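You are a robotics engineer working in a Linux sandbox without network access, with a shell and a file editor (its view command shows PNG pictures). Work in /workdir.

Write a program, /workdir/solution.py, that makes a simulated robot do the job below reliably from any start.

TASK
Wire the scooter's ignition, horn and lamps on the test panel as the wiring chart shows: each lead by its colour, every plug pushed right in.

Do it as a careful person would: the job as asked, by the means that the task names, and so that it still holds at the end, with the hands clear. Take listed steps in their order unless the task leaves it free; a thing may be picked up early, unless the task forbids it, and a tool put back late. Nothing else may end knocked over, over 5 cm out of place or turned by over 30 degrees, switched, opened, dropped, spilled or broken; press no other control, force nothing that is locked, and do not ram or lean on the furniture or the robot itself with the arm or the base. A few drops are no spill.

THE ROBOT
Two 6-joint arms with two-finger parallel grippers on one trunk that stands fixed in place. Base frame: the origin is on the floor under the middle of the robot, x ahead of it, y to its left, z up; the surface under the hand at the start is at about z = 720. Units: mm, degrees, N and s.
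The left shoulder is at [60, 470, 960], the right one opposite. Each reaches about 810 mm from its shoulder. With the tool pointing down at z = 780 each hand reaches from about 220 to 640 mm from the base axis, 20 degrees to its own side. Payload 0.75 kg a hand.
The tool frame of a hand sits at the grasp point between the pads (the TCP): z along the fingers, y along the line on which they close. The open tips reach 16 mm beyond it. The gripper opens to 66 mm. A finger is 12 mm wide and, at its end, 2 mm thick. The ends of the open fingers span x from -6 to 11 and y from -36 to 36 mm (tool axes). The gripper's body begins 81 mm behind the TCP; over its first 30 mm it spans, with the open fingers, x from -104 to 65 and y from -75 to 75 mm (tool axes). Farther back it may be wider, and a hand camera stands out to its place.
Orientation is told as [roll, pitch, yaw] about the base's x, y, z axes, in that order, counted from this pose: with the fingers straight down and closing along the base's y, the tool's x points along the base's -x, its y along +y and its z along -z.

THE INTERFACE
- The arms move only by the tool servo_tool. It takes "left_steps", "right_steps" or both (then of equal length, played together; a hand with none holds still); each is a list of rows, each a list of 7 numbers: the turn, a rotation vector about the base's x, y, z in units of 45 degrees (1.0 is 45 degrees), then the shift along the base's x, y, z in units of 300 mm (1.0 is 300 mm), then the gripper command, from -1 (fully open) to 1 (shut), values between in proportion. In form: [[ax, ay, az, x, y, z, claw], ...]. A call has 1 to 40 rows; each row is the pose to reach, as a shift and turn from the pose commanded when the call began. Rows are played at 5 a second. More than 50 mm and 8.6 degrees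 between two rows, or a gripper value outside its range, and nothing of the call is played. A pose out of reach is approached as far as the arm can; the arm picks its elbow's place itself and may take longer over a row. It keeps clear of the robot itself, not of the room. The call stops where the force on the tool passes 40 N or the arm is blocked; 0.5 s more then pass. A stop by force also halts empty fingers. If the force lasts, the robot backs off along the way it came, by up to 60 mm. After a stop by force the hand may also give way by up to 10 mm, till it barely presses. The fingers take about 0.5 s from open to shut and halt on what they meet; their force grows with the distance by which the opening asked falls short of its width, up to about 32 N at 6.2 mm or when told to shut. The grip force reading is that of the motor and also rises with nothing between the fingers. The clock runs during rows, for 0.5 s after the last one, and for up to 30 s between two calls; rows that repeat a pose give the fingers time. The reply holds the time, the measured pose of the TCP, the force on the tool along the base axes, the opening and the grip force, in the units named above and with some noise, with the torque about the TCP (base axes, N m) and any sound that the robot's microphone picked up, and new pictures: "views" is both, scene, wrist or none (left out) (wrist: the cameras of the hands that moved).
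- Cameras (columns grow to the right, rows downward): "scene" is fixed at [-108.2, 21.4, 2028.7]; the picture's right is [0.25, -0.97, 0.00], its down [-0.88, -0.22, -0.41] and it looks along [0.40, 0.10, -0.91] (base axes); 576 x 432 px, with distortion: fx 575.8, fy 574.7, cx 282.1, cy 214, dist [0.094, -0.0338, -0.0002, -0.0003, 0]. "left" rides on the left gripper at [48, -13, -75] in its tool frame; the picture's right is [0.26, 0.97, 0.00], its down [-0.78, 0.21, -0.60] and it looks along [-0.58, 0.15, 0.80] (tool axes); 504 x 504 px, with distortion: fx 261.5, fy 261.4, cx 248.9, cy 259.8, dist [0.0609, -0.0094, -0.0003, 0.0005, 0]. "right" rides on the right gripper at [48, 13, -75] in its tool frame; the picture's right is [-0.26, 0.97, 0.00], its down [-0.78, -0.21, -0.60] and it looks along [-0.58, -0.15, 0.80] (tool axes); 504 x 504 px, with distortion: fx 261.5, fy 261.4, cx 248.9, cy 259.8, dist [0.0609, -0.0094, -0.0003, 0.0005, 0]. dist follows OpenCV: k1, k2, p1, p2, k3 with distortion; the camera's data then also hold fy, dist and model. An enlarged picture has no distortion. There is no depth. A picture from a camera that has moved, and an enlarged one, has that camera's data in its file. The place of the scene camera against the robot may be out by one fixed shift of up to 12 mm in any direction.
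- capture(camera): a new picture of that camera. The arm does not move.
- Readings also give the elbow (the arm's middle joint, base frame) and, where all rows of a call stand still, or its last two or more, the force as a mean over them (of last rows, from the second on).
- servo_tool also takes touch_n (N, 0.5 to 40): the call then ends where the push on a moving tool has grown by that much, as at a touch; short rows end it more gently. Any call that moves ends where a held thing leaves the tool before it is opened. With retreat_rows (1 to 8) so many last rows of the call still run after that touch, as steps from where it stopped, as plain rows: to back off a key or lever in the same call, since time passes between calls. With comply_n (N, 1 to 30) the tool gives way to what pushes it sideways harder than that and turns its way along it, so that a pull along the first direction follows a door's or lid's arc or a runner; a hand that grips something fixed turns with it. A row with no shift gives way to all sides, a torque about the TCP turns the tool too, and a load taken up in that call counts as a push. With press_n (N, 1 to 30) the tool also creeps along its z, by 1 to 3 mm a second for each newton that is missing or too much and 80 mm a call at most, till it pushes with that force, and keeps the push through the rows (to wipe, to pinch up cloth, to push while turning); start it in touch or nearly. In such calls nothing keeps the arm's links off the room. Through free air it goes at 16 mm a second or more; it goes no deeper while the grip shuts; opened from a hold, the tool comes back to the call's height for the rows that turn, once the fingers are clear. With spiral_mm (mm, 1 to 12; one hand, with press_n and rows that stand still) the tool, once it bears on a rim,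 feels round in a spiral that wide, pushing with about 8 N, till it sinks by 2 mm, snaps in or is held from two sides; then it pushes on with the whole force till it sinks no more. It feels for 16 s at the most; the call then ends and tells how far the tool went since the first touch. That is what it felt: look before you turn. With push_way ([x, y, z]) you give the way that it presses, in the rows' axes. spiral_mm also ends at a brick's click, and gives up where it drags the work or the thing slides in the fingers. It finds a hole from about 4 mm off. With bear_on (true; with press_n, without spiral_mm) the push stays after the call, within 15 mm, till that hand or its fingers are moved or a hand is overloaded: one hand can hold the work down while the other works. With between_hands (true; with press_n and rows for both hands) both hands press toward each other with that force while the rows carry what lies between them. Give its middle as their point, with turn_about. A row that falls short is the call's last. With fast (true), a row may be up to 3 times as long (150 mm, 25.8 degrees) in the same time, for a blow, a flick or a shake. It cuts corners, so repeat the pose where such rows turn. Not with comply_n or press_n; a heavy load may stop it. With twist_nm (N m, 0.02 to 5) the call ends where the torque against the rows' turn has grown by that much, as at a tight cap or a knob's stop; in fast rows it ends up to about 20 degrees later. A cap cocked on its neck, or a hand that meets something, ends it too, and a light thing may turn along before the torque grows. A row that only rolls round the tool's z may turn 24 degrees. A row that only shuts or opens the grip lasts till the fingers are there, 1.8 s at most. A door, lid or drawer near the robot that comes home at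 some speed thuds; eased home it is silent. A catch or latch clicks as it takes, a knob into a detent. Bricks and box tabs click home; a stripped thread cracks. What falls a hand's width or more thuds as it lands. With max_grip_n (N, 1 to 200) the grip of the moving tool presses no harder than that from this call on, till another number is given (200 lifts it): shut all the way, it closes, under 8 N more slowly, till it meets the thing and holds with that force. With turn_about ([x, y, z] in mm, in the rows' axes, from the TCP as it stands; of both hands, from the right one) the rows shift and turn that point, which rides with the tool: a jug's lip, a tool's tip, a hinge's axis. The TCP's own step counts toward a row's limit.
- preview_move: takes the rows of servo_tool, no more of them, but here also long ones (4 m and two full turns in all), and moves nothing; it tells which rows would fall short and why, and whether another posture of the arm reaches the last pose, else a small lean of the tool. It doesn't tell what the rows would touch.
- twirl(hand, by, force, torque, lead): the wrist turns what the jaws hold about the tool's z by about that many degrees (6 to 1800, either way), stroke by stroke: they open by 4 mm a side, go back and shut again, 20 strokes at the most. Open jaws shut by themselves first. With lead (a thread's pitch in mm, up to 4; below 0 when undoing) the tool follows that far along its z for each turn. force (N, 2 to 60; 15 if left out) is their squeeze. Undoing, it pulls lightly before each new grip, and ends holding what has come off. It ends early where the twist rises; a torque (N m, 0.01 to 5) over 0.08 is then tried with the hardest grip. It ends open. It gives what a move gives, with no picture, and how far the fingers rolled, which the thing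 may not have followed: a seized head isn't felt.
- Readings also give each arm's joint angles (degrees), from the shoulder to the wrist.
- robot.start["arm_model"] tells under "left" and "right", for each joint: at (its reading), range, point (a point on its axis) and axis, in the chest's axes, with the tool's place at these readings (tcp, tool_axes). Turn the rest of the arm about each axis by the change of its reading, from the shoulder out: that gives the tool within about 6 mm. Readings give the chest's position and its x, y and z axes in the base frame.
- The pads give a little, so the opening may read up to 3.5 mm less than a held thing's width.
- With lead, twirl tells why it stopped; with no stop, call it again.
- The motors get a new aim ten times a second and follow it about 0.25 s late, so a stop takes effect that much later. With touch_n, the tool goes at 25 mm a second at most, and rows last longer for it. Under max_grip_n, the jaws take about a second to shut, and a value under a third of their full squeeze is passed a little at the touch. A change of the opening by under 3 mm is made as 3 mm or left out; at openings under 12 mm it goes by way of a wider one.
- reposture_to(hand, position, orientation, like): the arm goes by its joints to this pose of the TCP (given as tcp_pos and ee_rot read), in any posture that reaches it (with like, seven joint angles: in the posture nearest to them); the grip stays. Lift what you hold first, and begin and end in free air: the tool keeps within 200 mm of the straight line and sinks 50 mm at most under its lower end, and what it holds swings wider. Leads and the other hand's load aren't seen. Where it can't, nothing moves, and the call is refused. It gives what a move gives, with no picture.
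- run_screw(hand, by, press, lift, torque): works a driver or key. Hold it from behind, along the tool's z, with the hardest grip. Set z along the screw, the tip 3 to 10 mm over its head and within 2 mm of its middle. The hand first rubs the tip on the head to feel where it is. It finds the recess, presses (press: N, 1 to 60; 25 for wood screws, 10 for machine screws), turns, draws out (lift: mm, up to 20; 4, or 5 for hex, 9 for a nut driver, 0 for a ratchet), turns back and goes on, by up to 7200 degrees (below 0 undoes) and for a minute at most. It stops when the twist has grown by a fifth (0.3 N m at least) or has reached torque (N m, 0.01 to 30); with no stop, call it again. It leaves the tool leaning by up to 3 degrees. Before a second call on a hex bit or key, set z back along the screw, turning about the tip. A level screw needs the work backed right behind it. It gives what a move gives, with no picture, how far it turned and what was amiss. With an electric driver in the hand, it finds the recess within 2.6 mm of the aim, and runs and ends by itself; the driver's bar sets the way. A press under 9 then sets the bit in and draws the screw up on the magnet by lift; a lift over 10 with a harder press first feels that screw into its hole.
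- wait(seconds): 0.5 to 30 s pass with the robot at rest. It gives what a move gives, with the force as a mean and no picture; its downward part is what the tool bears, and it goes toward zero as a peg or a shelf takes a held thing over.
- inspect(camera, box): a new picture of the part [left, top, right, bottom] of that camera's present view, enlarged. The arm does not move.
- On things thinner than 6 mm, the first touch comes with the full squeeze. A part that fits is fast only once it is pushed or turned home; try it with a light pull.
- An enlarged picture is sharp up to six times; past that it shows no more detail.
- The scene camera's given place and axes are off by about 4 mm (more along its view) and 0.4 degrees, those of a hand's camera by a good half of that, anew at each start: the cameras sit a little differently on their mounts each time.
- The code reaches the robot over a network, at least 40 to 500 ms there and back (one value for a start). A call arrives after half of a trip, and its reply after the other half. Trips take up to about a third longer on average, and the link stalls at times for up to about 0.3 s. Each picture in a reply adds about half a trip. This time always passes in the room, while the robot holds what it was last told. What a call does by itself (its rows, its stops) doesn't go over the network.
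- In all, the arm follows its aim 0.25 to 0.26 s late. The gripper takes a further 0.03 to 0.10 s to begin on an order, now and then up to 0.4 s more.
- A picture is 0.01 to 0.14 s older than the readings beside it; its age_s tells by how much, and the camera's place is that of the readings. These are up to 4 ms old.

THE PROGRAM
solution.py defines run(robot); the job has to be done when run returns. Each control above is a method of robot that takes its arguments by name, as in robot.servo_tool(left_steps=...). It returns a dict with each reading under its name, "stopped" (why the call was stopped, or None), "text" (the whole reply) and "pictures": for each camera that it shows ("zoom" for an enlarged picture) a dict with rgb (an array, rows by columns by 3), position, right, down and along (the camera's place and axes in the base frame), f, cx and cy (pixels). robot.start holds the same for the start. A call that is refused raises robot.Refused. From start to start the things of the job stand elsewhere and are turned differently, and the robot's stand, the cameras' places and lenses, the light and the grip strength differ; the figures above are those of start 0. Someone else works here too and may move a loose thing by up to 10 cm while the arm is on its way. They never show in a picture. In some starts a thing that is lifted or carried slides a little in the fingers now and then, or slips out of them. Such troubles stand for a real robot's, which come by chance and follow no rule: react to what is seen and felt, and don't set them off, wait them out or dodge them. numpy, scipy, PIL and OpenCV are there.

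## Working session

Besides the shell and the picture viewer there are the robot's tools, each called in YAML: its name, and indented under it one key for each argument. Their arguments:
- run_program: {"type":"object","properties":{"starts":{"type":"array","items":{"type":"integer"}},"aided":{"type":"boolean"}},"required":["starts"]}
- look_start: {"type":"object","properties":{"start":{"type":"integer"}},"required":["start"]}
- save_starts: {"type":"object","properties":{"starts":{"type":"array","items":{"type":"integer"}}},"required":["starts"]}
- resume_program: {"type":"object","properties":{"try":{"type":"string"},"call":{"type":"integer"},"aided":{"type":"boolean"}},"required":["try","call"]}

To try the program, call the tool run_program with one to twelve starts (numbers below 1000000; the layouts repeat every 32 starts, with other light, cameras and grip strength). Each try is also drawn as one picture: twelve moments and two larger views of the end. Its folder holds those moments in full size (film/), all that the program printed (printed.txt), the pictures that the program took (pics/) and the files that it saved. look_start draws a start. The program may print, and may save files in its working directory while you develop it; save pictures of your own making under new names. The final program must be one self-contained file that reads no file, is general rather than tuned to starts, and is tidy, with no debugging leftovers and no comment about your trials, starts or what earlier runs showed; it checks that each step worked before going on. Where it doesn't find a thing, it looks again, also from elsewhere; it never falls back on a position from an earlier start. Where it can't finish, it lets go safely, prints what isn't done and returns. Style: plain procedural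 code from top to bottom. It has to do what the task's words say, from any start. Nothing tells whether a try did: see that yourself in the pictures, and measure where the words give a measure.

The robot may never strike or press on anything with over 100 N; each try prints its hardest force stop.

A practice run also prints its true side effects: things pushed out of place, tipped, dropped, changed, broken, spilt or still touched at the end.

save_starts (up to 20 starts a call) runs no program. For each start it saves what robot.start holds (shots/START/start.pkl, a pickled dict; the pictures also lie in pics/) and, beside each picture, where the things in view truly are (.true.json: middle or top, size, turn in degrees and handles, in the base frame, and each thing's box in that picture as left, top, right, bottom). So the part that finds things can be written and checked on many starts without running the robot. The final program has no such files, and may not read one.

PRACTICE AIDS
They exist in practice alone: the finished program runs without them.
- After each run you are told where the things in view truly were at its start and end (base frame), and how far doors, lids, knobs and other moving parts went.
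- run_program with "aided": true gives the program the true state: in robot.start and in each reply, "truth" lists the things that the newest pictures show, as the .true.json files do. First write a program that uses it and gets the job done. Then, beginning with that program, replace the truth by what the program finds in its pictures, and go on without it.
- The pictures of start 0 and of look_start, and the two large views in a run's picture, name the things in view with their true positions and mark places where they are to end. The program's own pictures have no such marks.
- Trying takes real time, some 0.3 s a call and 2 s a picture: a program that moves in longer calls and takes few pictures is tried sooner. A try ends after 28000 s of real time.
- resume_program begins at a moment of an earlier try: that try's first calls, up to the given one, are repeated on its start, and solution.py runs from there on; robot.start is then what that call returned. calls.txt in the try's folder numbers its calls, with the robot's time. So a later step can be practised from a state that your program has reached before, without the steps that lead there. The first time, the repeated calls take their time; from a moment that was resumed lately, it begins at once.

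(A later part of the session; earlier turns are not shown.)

View /workdir/tmp/m.png

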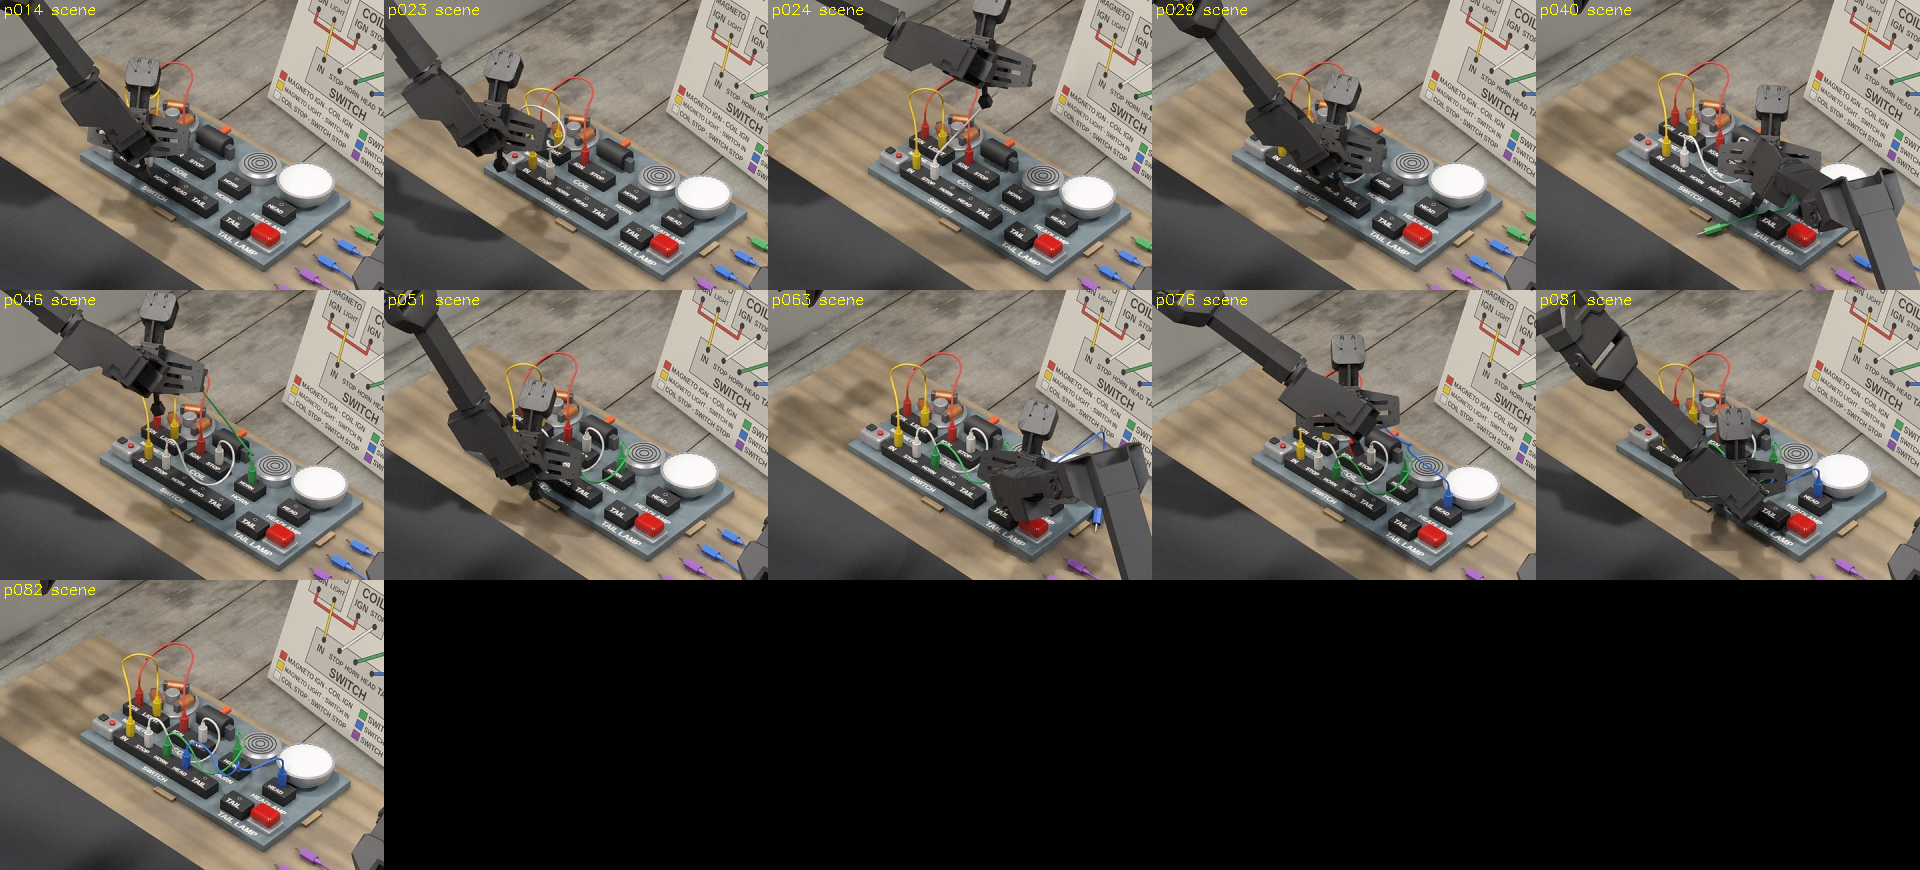

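```bash
cd /workdir && ls && wc -l core.py panel.py plug.py job.py dev.py && cat mk.sh && cat dev.py && cat core.py
```

```text
__pycache__
base.py
centres.json
core.py
core_v3.py
core_v4.py
dev.py
e1.py
e10.py
e11.py
e12.py
e13.py
e14.py
e15.py
e16.py
e17.py
e18.py
e2.py
e3.py
e4.py
e5.py
e6.py
e7.py
e8.py
e9.py
empty.py
fit.py
font.py
job.py
job_v1.py
job_v2.py
job_v3.py
job_v4.py
lib.py
log.sh
mk.sh
ortho.py
panel.py
pics
plug.py
plug_old.py
plug_v3.py
plug_v4.py
r1.py
r2.py
ref.py
rod.py
runs
shots
show.py
solution.py
st.py
start0
t1.py
t10.py
t11.py
t12.py
t13.py
t14.py
t15.py
t16.py
t17.py
t18.py
t19.py
t2.py
t20.py
t21.py
t22.py
t23.py
t24.py
t25.py
t26.py
t27.py
t28.py
t29.py
t3.py
t30.py
t4.py
t5.py
t6.py
t7.py
t8.py
t9.py
tmp
vis.py
  263 core.py
  212 panel.py
  208 plug.py
  725 job.py
   31 dev.py
 1439 total
#!/bin/bash
# mk.sh exp.py [statefile]
cd /workdir
cat core.py panel.py plug.py $( [ -f job.py ] && echo job.py ) dev.py > solution.py
if [ -n "$2" ]; then python3 -c "
import base64,zlib;print('DATA =',repr(base64.b64encode(zlib.compress(open('$2','rb').read())).decode()))" >> solution.py; fi
cat $1 >> solution.py
python3 -m py_compile solution.py


import pickle
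np.set_printoptions(precision=2, suppress=True, linewidth=250)
count = [0]
def slim():
    return {k: v for k, v in state.items() if k not in ('robot', 'marks', 'reply')}
def fmt(v):
    if isinstance(v, (float, np.floating)): return '%.2f' % v
    if isinstance(v, (tuple, list)): return '(' + ', '.join(fmt(a) for a in v) + ')'
    if isinstance(v, np.ndarray): return '[' + ' '.join(('%.2f' if np.abs(v).max() < 1.01 else '%.1f') % a for a in v.ravel()) + ']'
    return str(v)
def note(hand, what, *values, pic=None, plug=None):
    r = state['reply']; name = ''
    if pic is not None:
        count[0] += 1; name = 'p%03d' % count[0]
        small = dict(pic); small['png'] = cv2.imencode('.png', small.pop('rgb'))[1].tobytes()
        pickle.dump(dict(pic=small, state=slim(), plug=plug, what=what), open(name + '.pkl', 'wb'))
    print('%6.1f' % r['clock'], hand[0], what, name, *[fmt(v) for v in values], '|', *tool(hand)[:3, 3].round().astype(int), 'q', *state[hand]['q'].round().astype(int), 'g', state[hand]['gap'])
def dump(name='state'):
    pickle.dump(slim(), open(name + '.pkl', 'wb')); print('dumped', name, 'at', state['reply']['clock'])
def restore(robot, data):
    import base64, zlib
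    state.update(pickle.loads(zlib.decompress(base64.b64decode(data)))); state['robot'] = robot; state.setdefault('snaps', 0); state['prices'] = {}; state['marks'] = draw_marks(); take_readings(robot.start)
def scene(centre, half=200):
    pic = state['robot'].inspect(camera='scene', box=[0, 0, 576, 432])['pictures']['zoom'] if 'scenecam' not in state else state['scenecam']
    pic = state['scenecam'] = {k: v for k, v in pic.items() if k != 'rgb'}
    c = apply(nudge(state['x'][:6]), centre)
    u, v = pixels(pic, c, camera_frame(pic)); w = min(half * pic['f'] / norm(c - pic['position']), 288)
    u = np.clip(u, w, 576 - w); v = np.clip(v, .75 * w, 432 - .75 * w)
    note('left', 'scene', pic=state['robot'].inspect(camera='scene', box=[int(u - w), int(v - .75 * w), int(u + w), int(v + .75 * w)])['pictures']['zoom'])
import cv2
import numpy as np
from scipy.ndimage import gaussian_filter1d
from scipy.spatial.transform import Rotation

# ---------------------------------------------------------------- geometry

inv, norm = np.linalg.inv, np.linalg.norm
UP = np.array([0.0, 0.0, 1.0])


def unit(v):
    return np.asarray(v, float) / max(norm(v), 1e-9)


def wrap(angle):
    return (angle + 180) % 360 - 180


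def turn(vector):
    """Rotation matrix of a rotation vector in degrees."""
    return cv2.Rodrigues(np.radians(np.array(vector, float)))[0]


def zyz(a, b, c=0.0):
    return turn([0, 0, a]) @ turn([0, b, 0]) @ turn([0, 0, c])


def frame(R=np.eye(3), p=(0, 0, 0)):
    T = np.eye(4)
    T[:3, :3], T[:3, 3] = R, p
    return T


def nudge(v):
    return frame(turn(v[:3]), v[3:6])


def twist(T):
    return np.r_[Rotation.from_matrix(T[:3, :3]).as_rotvec(degrees=True), T[:3, 3]]


def apply(T, points):
    return np.asarray(points, float) @ T[:3, :3].T + T[:3, 3]


def attitude(heading, tilt):
    """Tool axes with the fingers swung from straight down toward a heading; the camera is below them if tilt > 0."""
    return zyz(heading, 180 - tilt)


# ---------------------------------------------------------------- arm model

SIDE = {'left': -1, 'right': 1}
UPPER_ARM, FOREARM, HAND, CRANK = 305.94, 300.0, 200.0, 11.31
LIMITS = np.array([[-170, -100, 30, -160, 8, -163], [170, 67, 170, 160, 115, 163]], float)
SOFTNESS = np.array([0.5, 0.23, 0.235, 0.68, 0.46, 0.8])  # degrees per N m
state = {}


def forward(hand, q):
    forearm = zyz(q[0], q[1] + q[2])
    R = forearm @ zyz(*q[3:])
    wrist = state[hand]['shoulder'] + UPPER_ARM * zyz(q[0], q[1] + CRANK)[:, 2] + FOREARM * forearm[:, 2]
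    return frame(R, wrist + HAND * R[:, 2])


def inverse(hand, T):
    """Elbow-up joint angles for a tool pose in the base frame, clipped to the arm's length."""
    w = T[:3, 3] - HAND * T[:3, 2] - state[hand]['shoulder']
    d = np.clip(norm(w), 20, UPPER_ARM + FOREARM - 0.01)
    lean = np.degrees(np.arctan2(np.hypot(w[0], w[1]), w[2]))
    upper = lean - np.degrees(np.arccos((UPPER_ARM ** 2 + d * d - FOREARM ** 2) / (2 * UPPER_ARM * d)))
    fore = lean + np.degrees(np.arccos((FOREARM ** 2 + d * d - UPPER_ARM ** 2) / (2 * FOREARM * d)))
    waist = np.degrees(np.arctan2(w[1], w[0]))
    W = zyz(waist, fore).T @ T[:3, :3]
    wrist = np.degrees([np.arctan2(W[1, 2], W[0, 2]), np.arccos(np.clip(W[2, 2], -1, 1)), np.arctan2(W[2, 1], -W[2, 0])])
    return np.r_[waist, upper - CRANK, fore - upper + CRANK, wrist]


def gravity_load(q):
    """Rough torque of the arm's own weight on each joint, in N m."""
    upper, fore = zyz(q[0], q[1] + CRANK), zyz(q[0], q[1] + q[2])
    tool = fore @ zyz(*q[3:])
    wrist = 0.95 * (90 * tool[:, 2] - 8 * tool[:, 0])
    elbow = wrist + 1.36 * FOREARM * fore[:, 2]
    shoulder = elbow + 2.24 * UPPER_ARM * upper[:, 2]
    axes = [UP, upper[:, 1], upper[:, 1], fore[:, 2], fore @ zyz(q[3], 0)[:, 1], tool[:, 2]]
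    return np.array([m[0] * a[1] - m[1] * a[0] for m, a in zip([shoulder, shoulder, elbow, wrist, wrist, wrist], axes)]) * 9.81e-3


# The calibration vector holds the panel's pose, then for each arm: joint offsets, joint sag per N m,
# the error of the arm's foot, that of the camera's mount, and a remainder that only holds near the last look.
ARM_SPREAD = np.r_[[2.0] * 6, 0.001, 0.15, 0.2, 0.6, 0.6, 0.3, [0.15] * 3, [1.0] * 3, [0.3] * 3, [2.0] * 3, [0.15] * 3, [0.7] * 3]
OFFSET, SAG, FOOT, MOUNT, REST = (slice(6 * i, 6 * i + 6) for i in range(5))


def arm_part(hand):
    return slice(6, 36) if hand == 'left' else slice(36, 66)


def nearness(hand, q):
    return np.exp(-np.abs(q - state[hand]['seen_at']).max() / 25)


def true_tool(hand, q, x=None):
    """Where the tool really is over the panel when the joints read q."""
    x = state['x'] if x is None else x
    arm = x[arm_part(hand)]
    foot = frame(p=state[hand]['shoulder'])
    T = foot @ nudge(arm[FOOT]) @ inv(foot) @ forward(hand, q + arm[OFFSET] + arm[SAG] * gravity_load(q))
    return inv(nudge(x[:6])) @ T @ nudge(arm[REST] * nearness(hand, q))


def tool_camera(hand, x=None):
    x = state['x'] if x is None else x
    return state[hand]['mount'] @ nudge(x[arm_part(hand)][MOUNT])


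def joints_for(hand, T):
    """The joint readings at which the tool really is at T."""
    aim = nudge(state['x'][:6]) @ T
    for _ in range(3):
        q = inverse(hand, aim)
        aim = forward(hand, q) @ inv(true_tool(hand, q)) @ T
    return inverse(hand, aim)


def tool(hand):
    return true_tool(hand, state[hand]['q'])


def jacobian(function, x, steps):
    base = function(x)
    return np.stack([(function(x + np.eye(len(x))[i] * s) - base) / s if s else 0 * base for i, s in enumerate(steps)], 1)


def calibrate(hand, residual):
    """Kalman update of the calibration; residual(x) is in units of its own noise."""
    x0, P = state['x'], state['P']
    steps = np.zeros(len(x0))
    steps[:6] = steps[arm_part(hand)] = 0.01
    x = x0
    for _ in range(3):
        A = jacobian(residual, x, steps)
        gain = P @ A.T @ inv(A @ P @ A.T + np.eye(len(A)))
        x, before = x0 - gain @ (residual(x) - A @ (x - x0)), x
        if np.abs(x - before).max() < 0.5:
            break
    keep = np.eye(len(x)) - gain @ A
    state['x'], state['P'] = x, keep @ P @ keep.T + gain @ gain.T


# ---------------------------------------------------------------- motion

def take_readings(reply):
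    state['reply'] = reply
    state['snaps'] += 'snap' in reply.get('text', '')
    for hand in SIDE:
        R = Rotation.from_euler('xyz', reply[hand + '_ee_rot'], degrees=True).as_matrix() @ attitude(0, 0)
        arm = state[hand]
        arm['q'] = inverse(hand, frame(R, reply[hand + '_tcp_pos']))
        arm['gap'] = reply[hand + '_finger_gap']
        arm['force'] = np.array(reply[hand + '_ft_force'], float)


def play(hand, aims, start, **options):
    """Send joint aims as rows, counted from the aim that the arm now holds."""
    claw = float(np.clip(1 - state[hand]['opening'] / 33, -1, 1))
    poses = [forward(hand, start)]
    for a, b in zip([start] + aims, aims):
        for n in range(1, 200):
            part = [forward(hand, a + (b - a) * i / n) for i in range(n + 1)]
            steps = np.array([twist(inv(before) @ after) for before, after in zip(part, part[1:])])
            if norm(steps[:, :3], axis=1).max() < 7.5 and norm(steps[:, 3:], axis=1).max() < 42:
                break
        poses += part[1:]
    for first in range(0, len(poses) - 1, 40):
        origin = poses[first]
        rows = [[*map(float, twist(T @ inv(origin))[:3] / 45), *map(float, (T[:3, 3] - origin[:3, 3]) / 300), claw]
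                for T in poses[first + 1:first + 41]]
        take_readings(state['robot'].servo_tool(**{hand + '_steps': rows}, **options))
        if state['reply']['stopped']:
            note(hand, 'STOP', state[hand]['force'], state['reply']['stopped'][:100])  # DEBUG
            return False
    return True


def friction_band(load):
    """How far each joint's aim must lead before the joint moves, in degrees."""
    return np.array([0.1, 0.15, 0.1, 0.1, 0.1, 0.05]) + np.array([0, 0.075, 0.03, 0, 0, 0]) * np.abs(load)


def follow(hand, path, hold=0, **options):
    """Run through joint readings, leading each joint by about the width of its friction band."""
    arm = state[hand]
    start, slack = arm['q'], arm['slack']
    band = friction_band(gravity_load(path[-1]))
    aims, lead, before = [], slack, start
    for q in path:
        lead = np.where(np.abs(q - before) > 0.025, band * np.sign(q - before), lead)
        aims.append(q + lead)
        before = q
    done = play(hand, aims + aims[-1:] * hold, start + slack, **options)
    arm['slack'] = np.where(np.abs(arm['q'] - start) > 1.0, lead, np.clip(aims[-1] - arm['q'], -band, band))
    return done


def settle(hand, T, tolerance=0.5, tries=4):
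    """Correct by the readings until the tool is at T."""
    for _ in range(tries):
        miss = twist(inv(T) @ tool(hand))
        if norm(miss[3:]) < tolerance and norm(miss[:3]) < 0.7 + tolerance / 3:
            return True
        follow(hand, [joints_for(hand, T)], hold=1)
    return False


def line(hand, start, end, step):
    """Joint readings along a straight move of the tool."""
    change = twist(end @ inv(start))[:3]
    n = int(max(norm(end[:3, 3] - start[:3, 3]) / step, norm(change) / 6)) + 1
    return [joints_for(hand, frame(turn(change * s) @ start[:3, :3], start[:3, 3] + (end[:3, 3] - start[:3, 3]) * s))
            for s in np.arange(1, n + 1) / n]


def glide(hand, T, step=20, hold=1, **options):
    return follow(hand, line(hand, tool(hand), T, step), hold, **options)


def bring_to(hand, q, place, point=(0, 0, 0)):
    """The same wrist angles, with the other joints changed to put a point of the tool at a place."""
    def miss(v):
        return apply(true_tool(hand, np.r_[v, q[3:]]), point) - place

    v = q[:3]
    for _ in range(4):
        A = jacobian(miss, v, [0.01] * 3)
        v = np.maximum(v - inv(A.T @ A + 0.05 * np.eye(3)) @ A.T @ miss(v), [-180, -180, 20])
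    return np.r_[v, q[3:]]


def yielding(hand, q, point, force):
    """How far the joints' aims must lie beyond q for a point of the tool to push down with this force."""
    A = jacobian(lambda v: apply(true_tool(hand, v), point), q, [0.01] * 6)
    torque = np.degrees(A.T @ force) / 1000
    return SOFTNESS * torque + friction_band(gravity_load(q) - torque) * [0, 0.8, 0, 0, 0, 0]


def set_opening(hand, opening, rows=2, **options):
    state[hand]['opening'] = opening
    q = state[hand]['q']
    play(hand, [q] * rows, q, **options)


def start_up(robot):
    state['robot'], state['snaps'] = robot, 0
    for hand in SIDE:
        shoulder = np.array(robot.start['arm_model'][hand]['point'][1]) + np.round(robot.start['chest position'])
        state[hand] = dict(shoulder=shoulder, opening=66.0, plug=None, slack=np.zeros(6), seen_at=np.zeros(6))
        right, along = unit([-0.256 * SIDE[hand], 0.9667, 0]), unit([-0.5768, -0.1528 * SIDE[hand], 0.8025])
        state[hand]['mount'] = frame(np.c_[right, np.cross(along, right), along], [47.7, 12.65 * SIDE[hand], -75.25])
    take_readings(robot.start)
```

```bash
cd /workdir && sed -n 1,420p job.py
```

```text
# ---------------------------------------------------------------- room to move

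# Upright shapes: x, y, half length, half width, rounding and top.
FIXTURES = [
    (0, 0, 2000, 2000, 0, BOARD_Z), (0, 0, *PLATE_HALF, 0, PLATE_Z),
    (-4, 142, 14, 39.5, 0, 0), (-4, 42, 14, 39.5, 0, 0), (-4, -50, 14, 21.5, 0, 0), (-4, -140, 14, 21.5, 0, 0),  # socket blocks
    (-72, 35, 14, 99.5, 0, 0), (-72, -115, 14, 21.5, 0, 0),
    (58, 142, 44, 44, 44, 10), (56, 42, 17, 35, 0, 14), (80, 42, 15, 8, 0, 8), (58, -50, 36, 36, 36, 0),  # magneto, coil, horn
    (58, -140, 44, 44, 44, 24), (-70, -163, 16, 22, 0, 2), (-70, 163, 19, 24, 0, 10),  # lamps, switch
    (0, 200, 20, 5, 0, -28), (0, -200, 20, 5, 0, -28), (110, 0, 5, 20, 0, -28), (-110, 0, 5, 20, 0, -28),  # cleats
    (265, 0, 100, 330, 0, -10), (276, 0, 100, 330, 0, 40), (289, 0, 100, 330, 0, 100), (305, 0, 100, 330, 0, 220),  # chart
    (0, 770, 2000, 200, 0, 2000), (220, -740, 300, 300, 0, 200)]  # wall, engine
TRUNK = (0, 0, 172, 600, 0, 885)


def lattice(xs, ys, zs):
    return np.stack(np.meshgrid(xs, ys, zs), -1).reshape(-1, 3).astype(float)


def hand_points(opening):
    """Points on the fingers, the gripper's body, the two cameras and the wrist, in the tool's frame."""
    sections = np.array([(-81, -30, 25, 2, 40), (-30, -18, 16, 2, 25), (-6, -9.3, 12.2, 1, 14), (16, -1.4, 8.9, 0, 2)])
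    parts = []
    for z in (16, 11, 5, -2, -10, -20, -32, -45, -60):
        back, front, inner, outer = (np.interp(z, sections[:, 0], column) for column in sections.T[1:])
        parts.append(lattice([back, front], np.outer([-1, 1], np.array([inner, outer]) + opening / 2).ravel(), z))
    across = np.linspace(-1, 1, 5)
    return np.vstack(parts + [
        lattice([-30, 25], np.linspace(-75, 75, 13), [-81, -125]), lattice([-35, 35], [-35, 35], [-160, -200]),
        lattice([36, 48], 20 * across, -72), lattice([50, 66], 30 * across, [-81, -110]),
        lattice([-55, -80], 25 * across, -81), lattice(-104, 25 * across, [-96, -130])])


def distance_to(shapes, points):
    s = np.reshape(shapes, (-1, 6))
    d = np.abs(points[:, None, :2] - s[:, :2]) - s[:, 2:4] + s[:, 4:5]
    flat = norm(d.clip(0), axis=2) + d.max(2).clip(None, 0) - s[:, 4]
    high = points[:, None, 2] - s[:, 5]
    return np.where((flat > 0) & (high > 0), np.hypot(flat, high), np.maximum(flat, high)).min(1, initial=1e3)


def seated_shapes(top):
    return [(*SOCKETS[socket][:2], 7, 7, 7, top) for socket in state['seated']]


def awkwardness(hand, T, points):
    """A price for a pose: it grows toward the joints' limits and toward things, and is endless beyond them."""
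    panel = nudge(state['x'][:6])
    q = inverse(hand, panel @ T) - state['x'][arm_part(hand)][OFFSET]
    slack = np.minimum(q - LIMITS[0], LIMITS[1] - q)
    if slack.min() < 0:
        return np.inf
    placed, reach = apply(T, points), norm(points - FINGERTIP, axis=1)
    room = np.minimum(distance_to(FIXTURES + seated_shapes(36), placed), distance_to([TRUNK], apply(panel, placed))) - 0.04 * reach
    if room.min() < 0:
        return np.inf
    crowded = (1 - room / (1 + 0.08 * reach)).clip(0).max()
    brushed = (1 - distance_to(seated_shapes(75), placed) / 15).clip(0, 1).max()
    return ((1 - slack / [20, 20, 20, 20, 27, 20]).clip(0) ** 2).sum() * 4 + crowded * 4 + brushed * 2


def raised(T, height):
    return frame(p=height * UP) @ T


def above(T, points, level):
    """The pose lifted, if need be, till all the points are at this level."""
    return raised(T, max(0, level - apply(T, points)[:, 2].min()))


def holding(hand):
    return state[hand]['opening'] == 0 and 9 < state[hand]['gap'] < 16


def way_up(hand, q, points, level):
    """Joint readings from q straight up till the points are at this level. The tool stays parallel unless the wrist would bend through."""
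    start = true_tool(hand, q)
    path = [q] + line(hand, start, above(start, points, level), 20)
    if min(step[4] for step in path) < min(q[4] - 2, 16) or np.abs(np.diff(path, axis=0)).max() > 20:
        path = [bring_to(hand, q, true_tool(hand, step)[:3, 3]) for step in path]
    return path


def travel(hand, T, level=110, load=()):
    """Go to T by way of a level that the hand and its load stay above."""
    points = np.vstack([hand_points(state[hand]['opening']), *load])
    for _ in range(3):
        up, down = (way_up(hand, q, points, level) for q in (state[hand]['q'], joints_for(hand, T)))
        first, last = up[-1], down[-1]
        start, end = (true_tool(hand, q)[:3, 3] for q in (first, last))
        n = int(max(np.abs(last - first).max() / 7, norm(end - start) / 35)) + 1
        across = []
        for s in np.arange(1, n) / n:
            q = first + (last - first) * s
            pose = frame(true_tool(hand, q)[:3, :3], start + (end - start) * s)
            across.append(bring_to(hand, q, above(pose, points, level)[:3, 3]))
        follow(hand, up[1:] + across + down[::-1], hold=1)
        if norm(tool(hand)[:3, 3] - T[:3, 3]) < 20:
            return True
        note(hand, 'SHORT', T[:3, 3])  # DEBUG
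        if len(load) and not holding(hand):
            break
    return False


def right_wrist(hand):
    """If the wrist has bent through to its other side, lift the hand and bring the arm back to its usual posture."""
    robot = state['robot']
    if state['reply'][hand + '_joint angles'][5] < 0:
        note(hand, 'FLIPPED')  # DEBUG
        glide(hand, above(tool(hand), hand_points(66), 200))
        take_readings(robot.reposture_to(hand=hand, position=[310, -440 * SIDE[hand], SOCKET_HEIGHT + 260], orientation=[0, 0, 0],
                                         like=robot.start[hand + '_joint angles']))


def park(hand):
    right_wrist(hand)
    state[hand]['opening'] = 66.0
    travel(hand, inv(nudge(state['x'][:6])) @ frame(attitude(0, 0), (310, -440 * SIDE[hand], SOCKET_HEIGHT + 260)), 140)


def call_up(hand):
    """Make this the hand at work, with the other one out of its way."""
    if state['at work'] not in (None, hand):
        park(state['at work'])
    right_wrist(hand)
    state['at work'] = hand


def outward(hand, point):
    return heading_of(apply(nudge(state['x'][:6]), point) - state[hand]['shoulder'])


# ---------------------------------------------------------------- getting to know the arms

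def viewpoint(target, R, distance):
    return frame(R, np.array(target, float) - distance * R[:, 2] - 10 * R[:, 0])


def learn_arm(hand):
    """Look at the panel from several sides, to learn where the arm, its camera and its fingers truly are."""
    call_up(hand)
    pics = []
    side = -SIDE[hand]
    for (x, y), swing, tilt, distance in [((-30, 90), 30, 0, 190), ((-30, 20), 80, 25, 90), ((-30, 40), 85, 50, 80),
                                          ((-30, 100), -25, 0, 100), ((-10, 130), 115, -35, 90), ((-30, 40), 0, 35, 110)]:
        target = np.array([x, y * side, 0])
        options = [viewpoint(target, attitude(outward(hand, target) + side * swing * s, tilt + more), distance)
                   for s in (1, 0.75, 0.5, 0.25, 0) for more in (0, -15, 15, 30, 45)]
        T = next((T for T in options if awkwardness(hand, T, hand_points(66)) < 3), None)
        if T is not None:
            travel(hand, T, 60)
            pics.append(look(hand))
            note(hand, 'learn', pics[-1]['marks'], pic=pics[-1])  # DEBUG
            if not pics[0]['marks']:
                return False
    if sum(pic['marks'] > 0 for pic in pics) < 3:
        return False
    find_fingers(hand, pics)
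    return True


# ---------------------------------------------------------------- finding plugs

LOOKOUTS = [(x, y, BOARD_Z) for y in (260, -260, 100, -100, 370, -370) for x in (-110, 50)] + [(-140, 0, BOARD_Z)]


def close_up(hand, point, half):
    """An enlarged picture of what lies within so many mm of a point."""
    arm = state[hand]
    T = tool(hand) @ tool_camera(hand)
    pic = dict(f=262, cx=252, cy=252, T=T)
    size = np.clip(half * pic['f'] / max(apply(inv(T), point)[2], 30), 42, 250)
    corner = np.clip(pixels(pic, point) - size, 0, 504 - 2 * size)
    pic = dict(state['robot'].inspect(camera=hand, box=[int(b) for b in (*corner, *(corner + 2 * size))])['pictures']['zoom'])
    arm['q'] = inverse(hand, camera_frame(pic) @ inv(arm['mount']))
    return dict(pic, T=tool(hand) @ tool_camera(hand))


def measure_plug(hand, colour, P, doubt, sway, least=0.62):
    """The pose of the plug that should be near P, or None if too few of its edges are seen."""
    pic = close_up(hand, P[:3, 3], 30 + 2 * doubt)
    ray = unit(P[:3, 3] - pic['T'][:3, 3])
    rough, score = match_plug([pic], colour, P, doubt * np.eye(3) + 1.5 * doubt * np.outer(ray, ray), sway)
    fits = []
    for start, rounds in ((P, 0), (rough, 0), (rough, 2), (P, 2)):
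        if all(share < least + 0.18 for _, share in fits):
            fits.append(fit_plug(pic, start, rounds))
    P, share = max(fits, key=lambda fit: fit[1])
    note(hand, 'plug', colour, score, share, P[:3, 3], P[:3, 2], pic=pic, plug=P)  # DEBUG
    return P if share > least else None


def mouth(socket):
    return np.array([*SOCKETS[socket][:2], 0.0])


def standing_plug(socket, short=0):
    return plug_frame(mouth(socket) + (BODY + short) * UP, -UP)


def sockets_of(colour):
    return [socket for socket, lead in state['seated'].items() if lead == colour]


def stands_in(P, sockets):
    return any(norm(P[:3, 3] - mouth(socket) - BODY * UP) < 16 and P[2, 2] < -0.5 for socket in sockets)


def overlook(target, turned, slant=0):
    """Bring the nearer hand's camera over a place and take a picture."""
    options = [(awkwardness(hand, T, hand_points(66)) + abs(tilt - slant) / 15 + abs(swing - turned) / 20 + (hand != state['at work']) * 2
                + SIDE[hand] * target[1] / 100, hand, T)
               for hand in SIDE for swing in range(-120, 121, 30) for tilt in (0, -15, 15, 30, 45)
               for T in [above(viewpoint(target, attitude(outward(hand, target) + swing, tilt), 180), hand_points(66), 120)]]
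    price, hand, T = min(options, key=lambda option: option[0])
    if price == np.inf:
        return None
    call_up(hand)
    state[hand]['opening'] = 66.0
    travel(hand, T)
    return look(hand)


def find_loose_plugs(colour, socket):
    """The plugs of a colour that are not known to be in a socket; the search begins where the lead was last seen."""
    near = state['last seen'][colour]
    views = [(near, 0), (near, 60), (near, -60)] + [(place, 0) for place in sorted(LOOKOUTS, key=lambda place: norm(place - near))]
    found, wanted = [], 2 - len(sockets_of(colour))
    for n, (target, turned) in enumerate(views):
        if len(found) == wanted or (found and n >= 3):
            break
        pic = overlook(np.array(target, float), turned)
        if pic is None:
            continue
        note(pic['hand'], 'overlook', target, pic['marks'], pic=pic)  # DEBUG
        roughs = [rough for rough in spot_plugs(pic, colour) if not stands_in(rough, state['seated'])][:5]
        if socket in state['tried'] and norm(target[:2] - mouth(socket)[:2]) < 100:
            roughs.append(standing_plug(socket, 3))
        for rough in roughs:
            if len(found) < wanted and all(norm(rough[:3, 3] - other[:3, 3]) > 10 for other in found):
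                P = measure_plug(pic['hand'], colour, rough, 4, 0.3)
                if P is not None and not stands_in(P, state['seated']) and all(norm(P[:3, 3] - other[:3, 3]) > 10 for other in found):
                    found.append(P)
    return found


# ---------------------------------------------------------------- taking hold

GOOD_ANGLES, RELEASE = (50, 56, 61), 26


def grasp_pose(P, angle, lean=0, shallow=0):
    """The tool's pose on a plug, with this angle between fingers and pin, leaning to the side about the plug's axis."""
    R = turn([0, -angle, 0])
    fingertip = np.array([shallow - 4.7 + 5.15 * abs(R[2, 2]), 0, 3])
    return plug_frame(P[:3, 3], P[:3, 2]) @ frame(turn([0, 0, lean])) @ frame(R, fingertip - R @ FINGERTIP)


def hover(G, height):
    """The grasp drawn back so that the plug stays in the plane between the fingers."""
    return frame(p=height * unit(UP - G[:3, 1] * G[2, 1] - 0.2 * G[:3, 2])) @ G


def upright(H, socket, height, heading):
    """The tool's pose that holds the plug over a socket with the pin's tip at a height. H is the plug's pose in the hand."""
    plug = plug_frame((*SOCKETS[socket][:2], height + PIN_TIP), -UP, -zyz(heading, 90)[:, 2])
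    return plug @ inv(plug_frame(H[:3, 3], H[:3, 2], -UP))


def plan_insertion(hand, H, socket):
    """The price and the heading of the easiest way to put the held plug into the socket."""
    if not 35 < np.degrees(np.arccos(H[2, 2])) < 66:
        return np.inf, 0
    points = hand_points(RELEASE)
    return min((max(awkwardness(hand, upright(H, socket, z, heading), points) for z in (-15, 30)) + abs(wrap(heading - 25)) / 60, heading)
               for heading in range(-130, 131, 5))


def insertion_price(hand, angle, socket):
    """What it will cost to put a plug that is held at this angle straight into the socket."""
    key = hand, angle, socket, len(state['seated'])
    if key not in state['prices']:
        H = inv(grasp_pose(np.eye(4), angle)) @ plug_frame((0, 0, 0), UP)
        state['prices'][key] = plan_insertion(hand, H, socket)[0] + abs(angle - GOOD_ANGLES[0]) / 6
    return state['prices'][key]


def plan_grasp(hand, P, socket):
    """The price and the figures of the best grasp on a plug; one that has to be followed by a second grasp costs more."""
    best = np.inf, None
    regrasp = min(min(insertion_price(hand, angle, socket) for angle in GOOD_ANGLES) + 9, 22)
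    if inverse(hand, nudge(state['x'][:6]) @ frame(attitude(outward(hand, P[:3, 3]), 60), P[:3, 3]))[2] < LIMITS[0, 2]:
        return best
    for angle in GOOD_ANGLES + (75, 90, 105, 120):
        onward = min(insertion_price(hand, angle, socket), regrasp)
        for opening, shallow in ((32, 0), (24, 1.4), (21, 2.9)):
            points = hand_points(opening)
            for lean in sorted([-7, 7, *range(-180, 180, 12)], key=abs):
                G = grasp_pose(P, angle, lean, shallow)
                price = onward + shallow * 1.5 + 4 * (1 + G[2, 2])
                if price < best[0] and G[2, 2] < -0.45:
                    price += awkwardness(hand, G, points)
                    if price < best[0]:
                        best = price, (opening, angle, lean, shallow)
    return best


def check_hold(hand, colour):
    """Whether the fingers hold a plug. Its pose in the hand is measured anew, and kept unless a clearer view has shown the same."""
    arm = state[hand]
    if not holding(hand):
        note(hand, 'LOST')  # DEBUG
        return False
    pic = dict(close_up(hand, apply(tool(hand), FINGERTIP), 42), T=tool_camera(hand))
    fits = [fit_plug(pic, arm['plug'], 0)]
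    if fits[0][1] < 0.75:
        fits += [fit_plug(pic, H, 0) for H in search_fingers(pic, colour)]
    H, share = max(fits, key=lambda fit: fit[1])
    before, now = (pixels(pic, apply(pose, [PIN_TIP * UP, -BODY * UP])) for pose in (arm['plug'], H))
    moved = norm(now - before, axis=1).max() * norm(H[:3, 3] - pic['T'][:3, 3]) / pic['f']
    if share > 0.56 and (moved > 0.7 or share > min(arm['clearness'], 0.75) - 0.05):
        arm['plug'], arm['clearness'] = H, share
    note(hand, 'held', share, moved, arm['plug'] is H, arm['plug'][:3, 3], np.degrees(np.arccos(arm['plug'][2, 2])), pic=pic, plug=H)  # DEBUG
    return True


def let_go(hand):
    """Open a little and draw the fingers back."""
    set_opening(hand, RELEASE, rows=3)
    glide(hand, raised(tool(hand) @ frame(p=-14 * UP), 10), step=8, hold=0)


def close_on(hand, colour, P, G):
    """Go to the grasp G on the plug at P, take it and lift it; tells whether it came."""
    glide(hand, G, step=3)
    settle(hand, G, tolerance=1, tries=2)
    note(hand, 'down', twist(inv(G) @ tool(hand)))  # DEBUG
    set_opening(hand, 0, rows=4)
    state[hand].update(plug=inv(tool(hand)) @ P, clearness=0)
    glide(hand, raised(G, 30), step=12)
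    return check_hold(hand, colour)


def pick(hand, colour, P, socket):
    """Take the plug that was seen at P, and tell whether it came."""
    call_up(hand)
    for attempt in range(3):
        price, plan = plan_grasp(hand, P, socket)
        note(hand, 'grasp', price, plan, P[:3, 3], heading_of(P[:3, 2]))  # DEBUG
        if plan is None:
            return False
        state[hand]['opening'], *grip = plan
        planned = P
        if not travel(hand, hover(grasp_pose(P, *grip), 40), 110 if attempt == 0 else -100):
            return False
        P = measure_plug(hand, colour, P, 5, 0.2)
        if P is None:
            return False
        if norm(P[:3, 3] - planned[:3, 3]) < 6 and P[:3, 2] @ planned[:3, 2] > 0.99:
            break
    glide(hand, hover(grasp_pose(P, *grip), 9), step=10)
    P = measure_plug(hand, colour, P, 2, 0.1)
    state[hand]['shallow'] = grip[2] > 2
    return P is not None and close_on(hand, colour, P, grasp_pose(P, *grip))


def carry(hand, colour, T):
    """Bring the held plug to where the tool is at T, and tell whether it is there and still held."""
    H = state[hand]['plug']
    start, end = (apply(pose, H[:3, 3])[:2] for pose in (tool(hand), T))
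    route = np.c_[np.linspace(start, end, 12), np.zeros(12)]
    loops = [(*SOCKETS[socket][:2], 7, 7, 7, 1) for socket, lead in state['seated'].items() if lead != colour]
    level = 75 if distance_to(loops, route).min() < 35 else 40 if distance_to(FIXTURES[1:2], route + PLATE_Z * UP).min() < 10 else -20
    return travel(hand, T, level if norm(end - start) > 20 else -100, [apply(H, PIN_TIP * UP)]) and check_hold(hand, colour)


# ---------------------------------------------------------------- putting a plug down for a better hold

RESTS = [(-150, y) for y in range(-240, 241, 40)] + [(x, y) for x in (-90, -45, 0, 45, 90) for y in (-245, 245)]


def plan_rest(hand, colour, socket):
    """The tool's pose that puts the held plug on the board, at a place from which either hand can take it well."""
    H = state[hand]['plug']
    held = inv(plug_frame(H[:3, 3], H[:3, 2], -UP))
    here = apply(tool(hand), H[:3, 3])[:2]
    anchors = [SOCKETS[seat][:2] for seat in sockets_of(colour)]
    root = (anchors + [state['last seen'][colour][:2]])[0]
    leads = [place[:2] for lead, place in state['last seen'].items() if lead != colour and len(sockets_of(lead)) < 2]
    points, best = hand_points(24), (np.inf, None)
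    for place in np.array(RESTS):
        if any(norm(place - anchor) > 190 for anchor in anchors):
            continue
        cost = (norm(place - here) + norm(place - SOCKETS[socket][:2])) / 100 + sum(norm((place - lead) * [1, 0.7]) < 78 for lead in leads) * 8
        for swing in range(-75, 76, 15):
            P = lying_plug(*place, BOARD_Z + RADIUS + 1, heading_of(place - root) + swing)
            price = cost + (swing / 45) ** 2
            if price < best[0]:
                price += awkwardness(hand, raised(P @ held, 3), points)
            if price < best[0]:
                price += min(30, *(insertion_price(taker, angle, socket) + awkwardness(taker, grasp_pose(P, angle), points) + (taker != hand)
                                   for taker in SIDE for angle in GOOD_ANGLES))
            if price < best[0]:
                best = price, P @ held
    note(hand, 'rest', best[0], None if best[1] is None else ((best[1] @ H)[:3, 3], heading_of((best[1] @ H)[:3, 2])))  # DEBUG
    return best[1]


def tow(hand, colour, place):
    """Carry the held plug far enough from the lead's other end, which is out of reach at this place, to draw that after it."""
    points = hand_points(0)
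    poses = [true_tool(hand, bring_to(hand, state[hand]['q'], (x, y, 70))) for x, y in RESTS]
    T = min(poses, key=lambda T: abs(norm(T[:2, 3] - place[:2]) - 310) / 10 + abs(T[1, 3] - place[1]) / 40 + min(awkwardness(hand, T, points), 99))
    note(hand, 'tow', T[:3, 3])  # DEBUG
    return carry(hand, colour, T)
```

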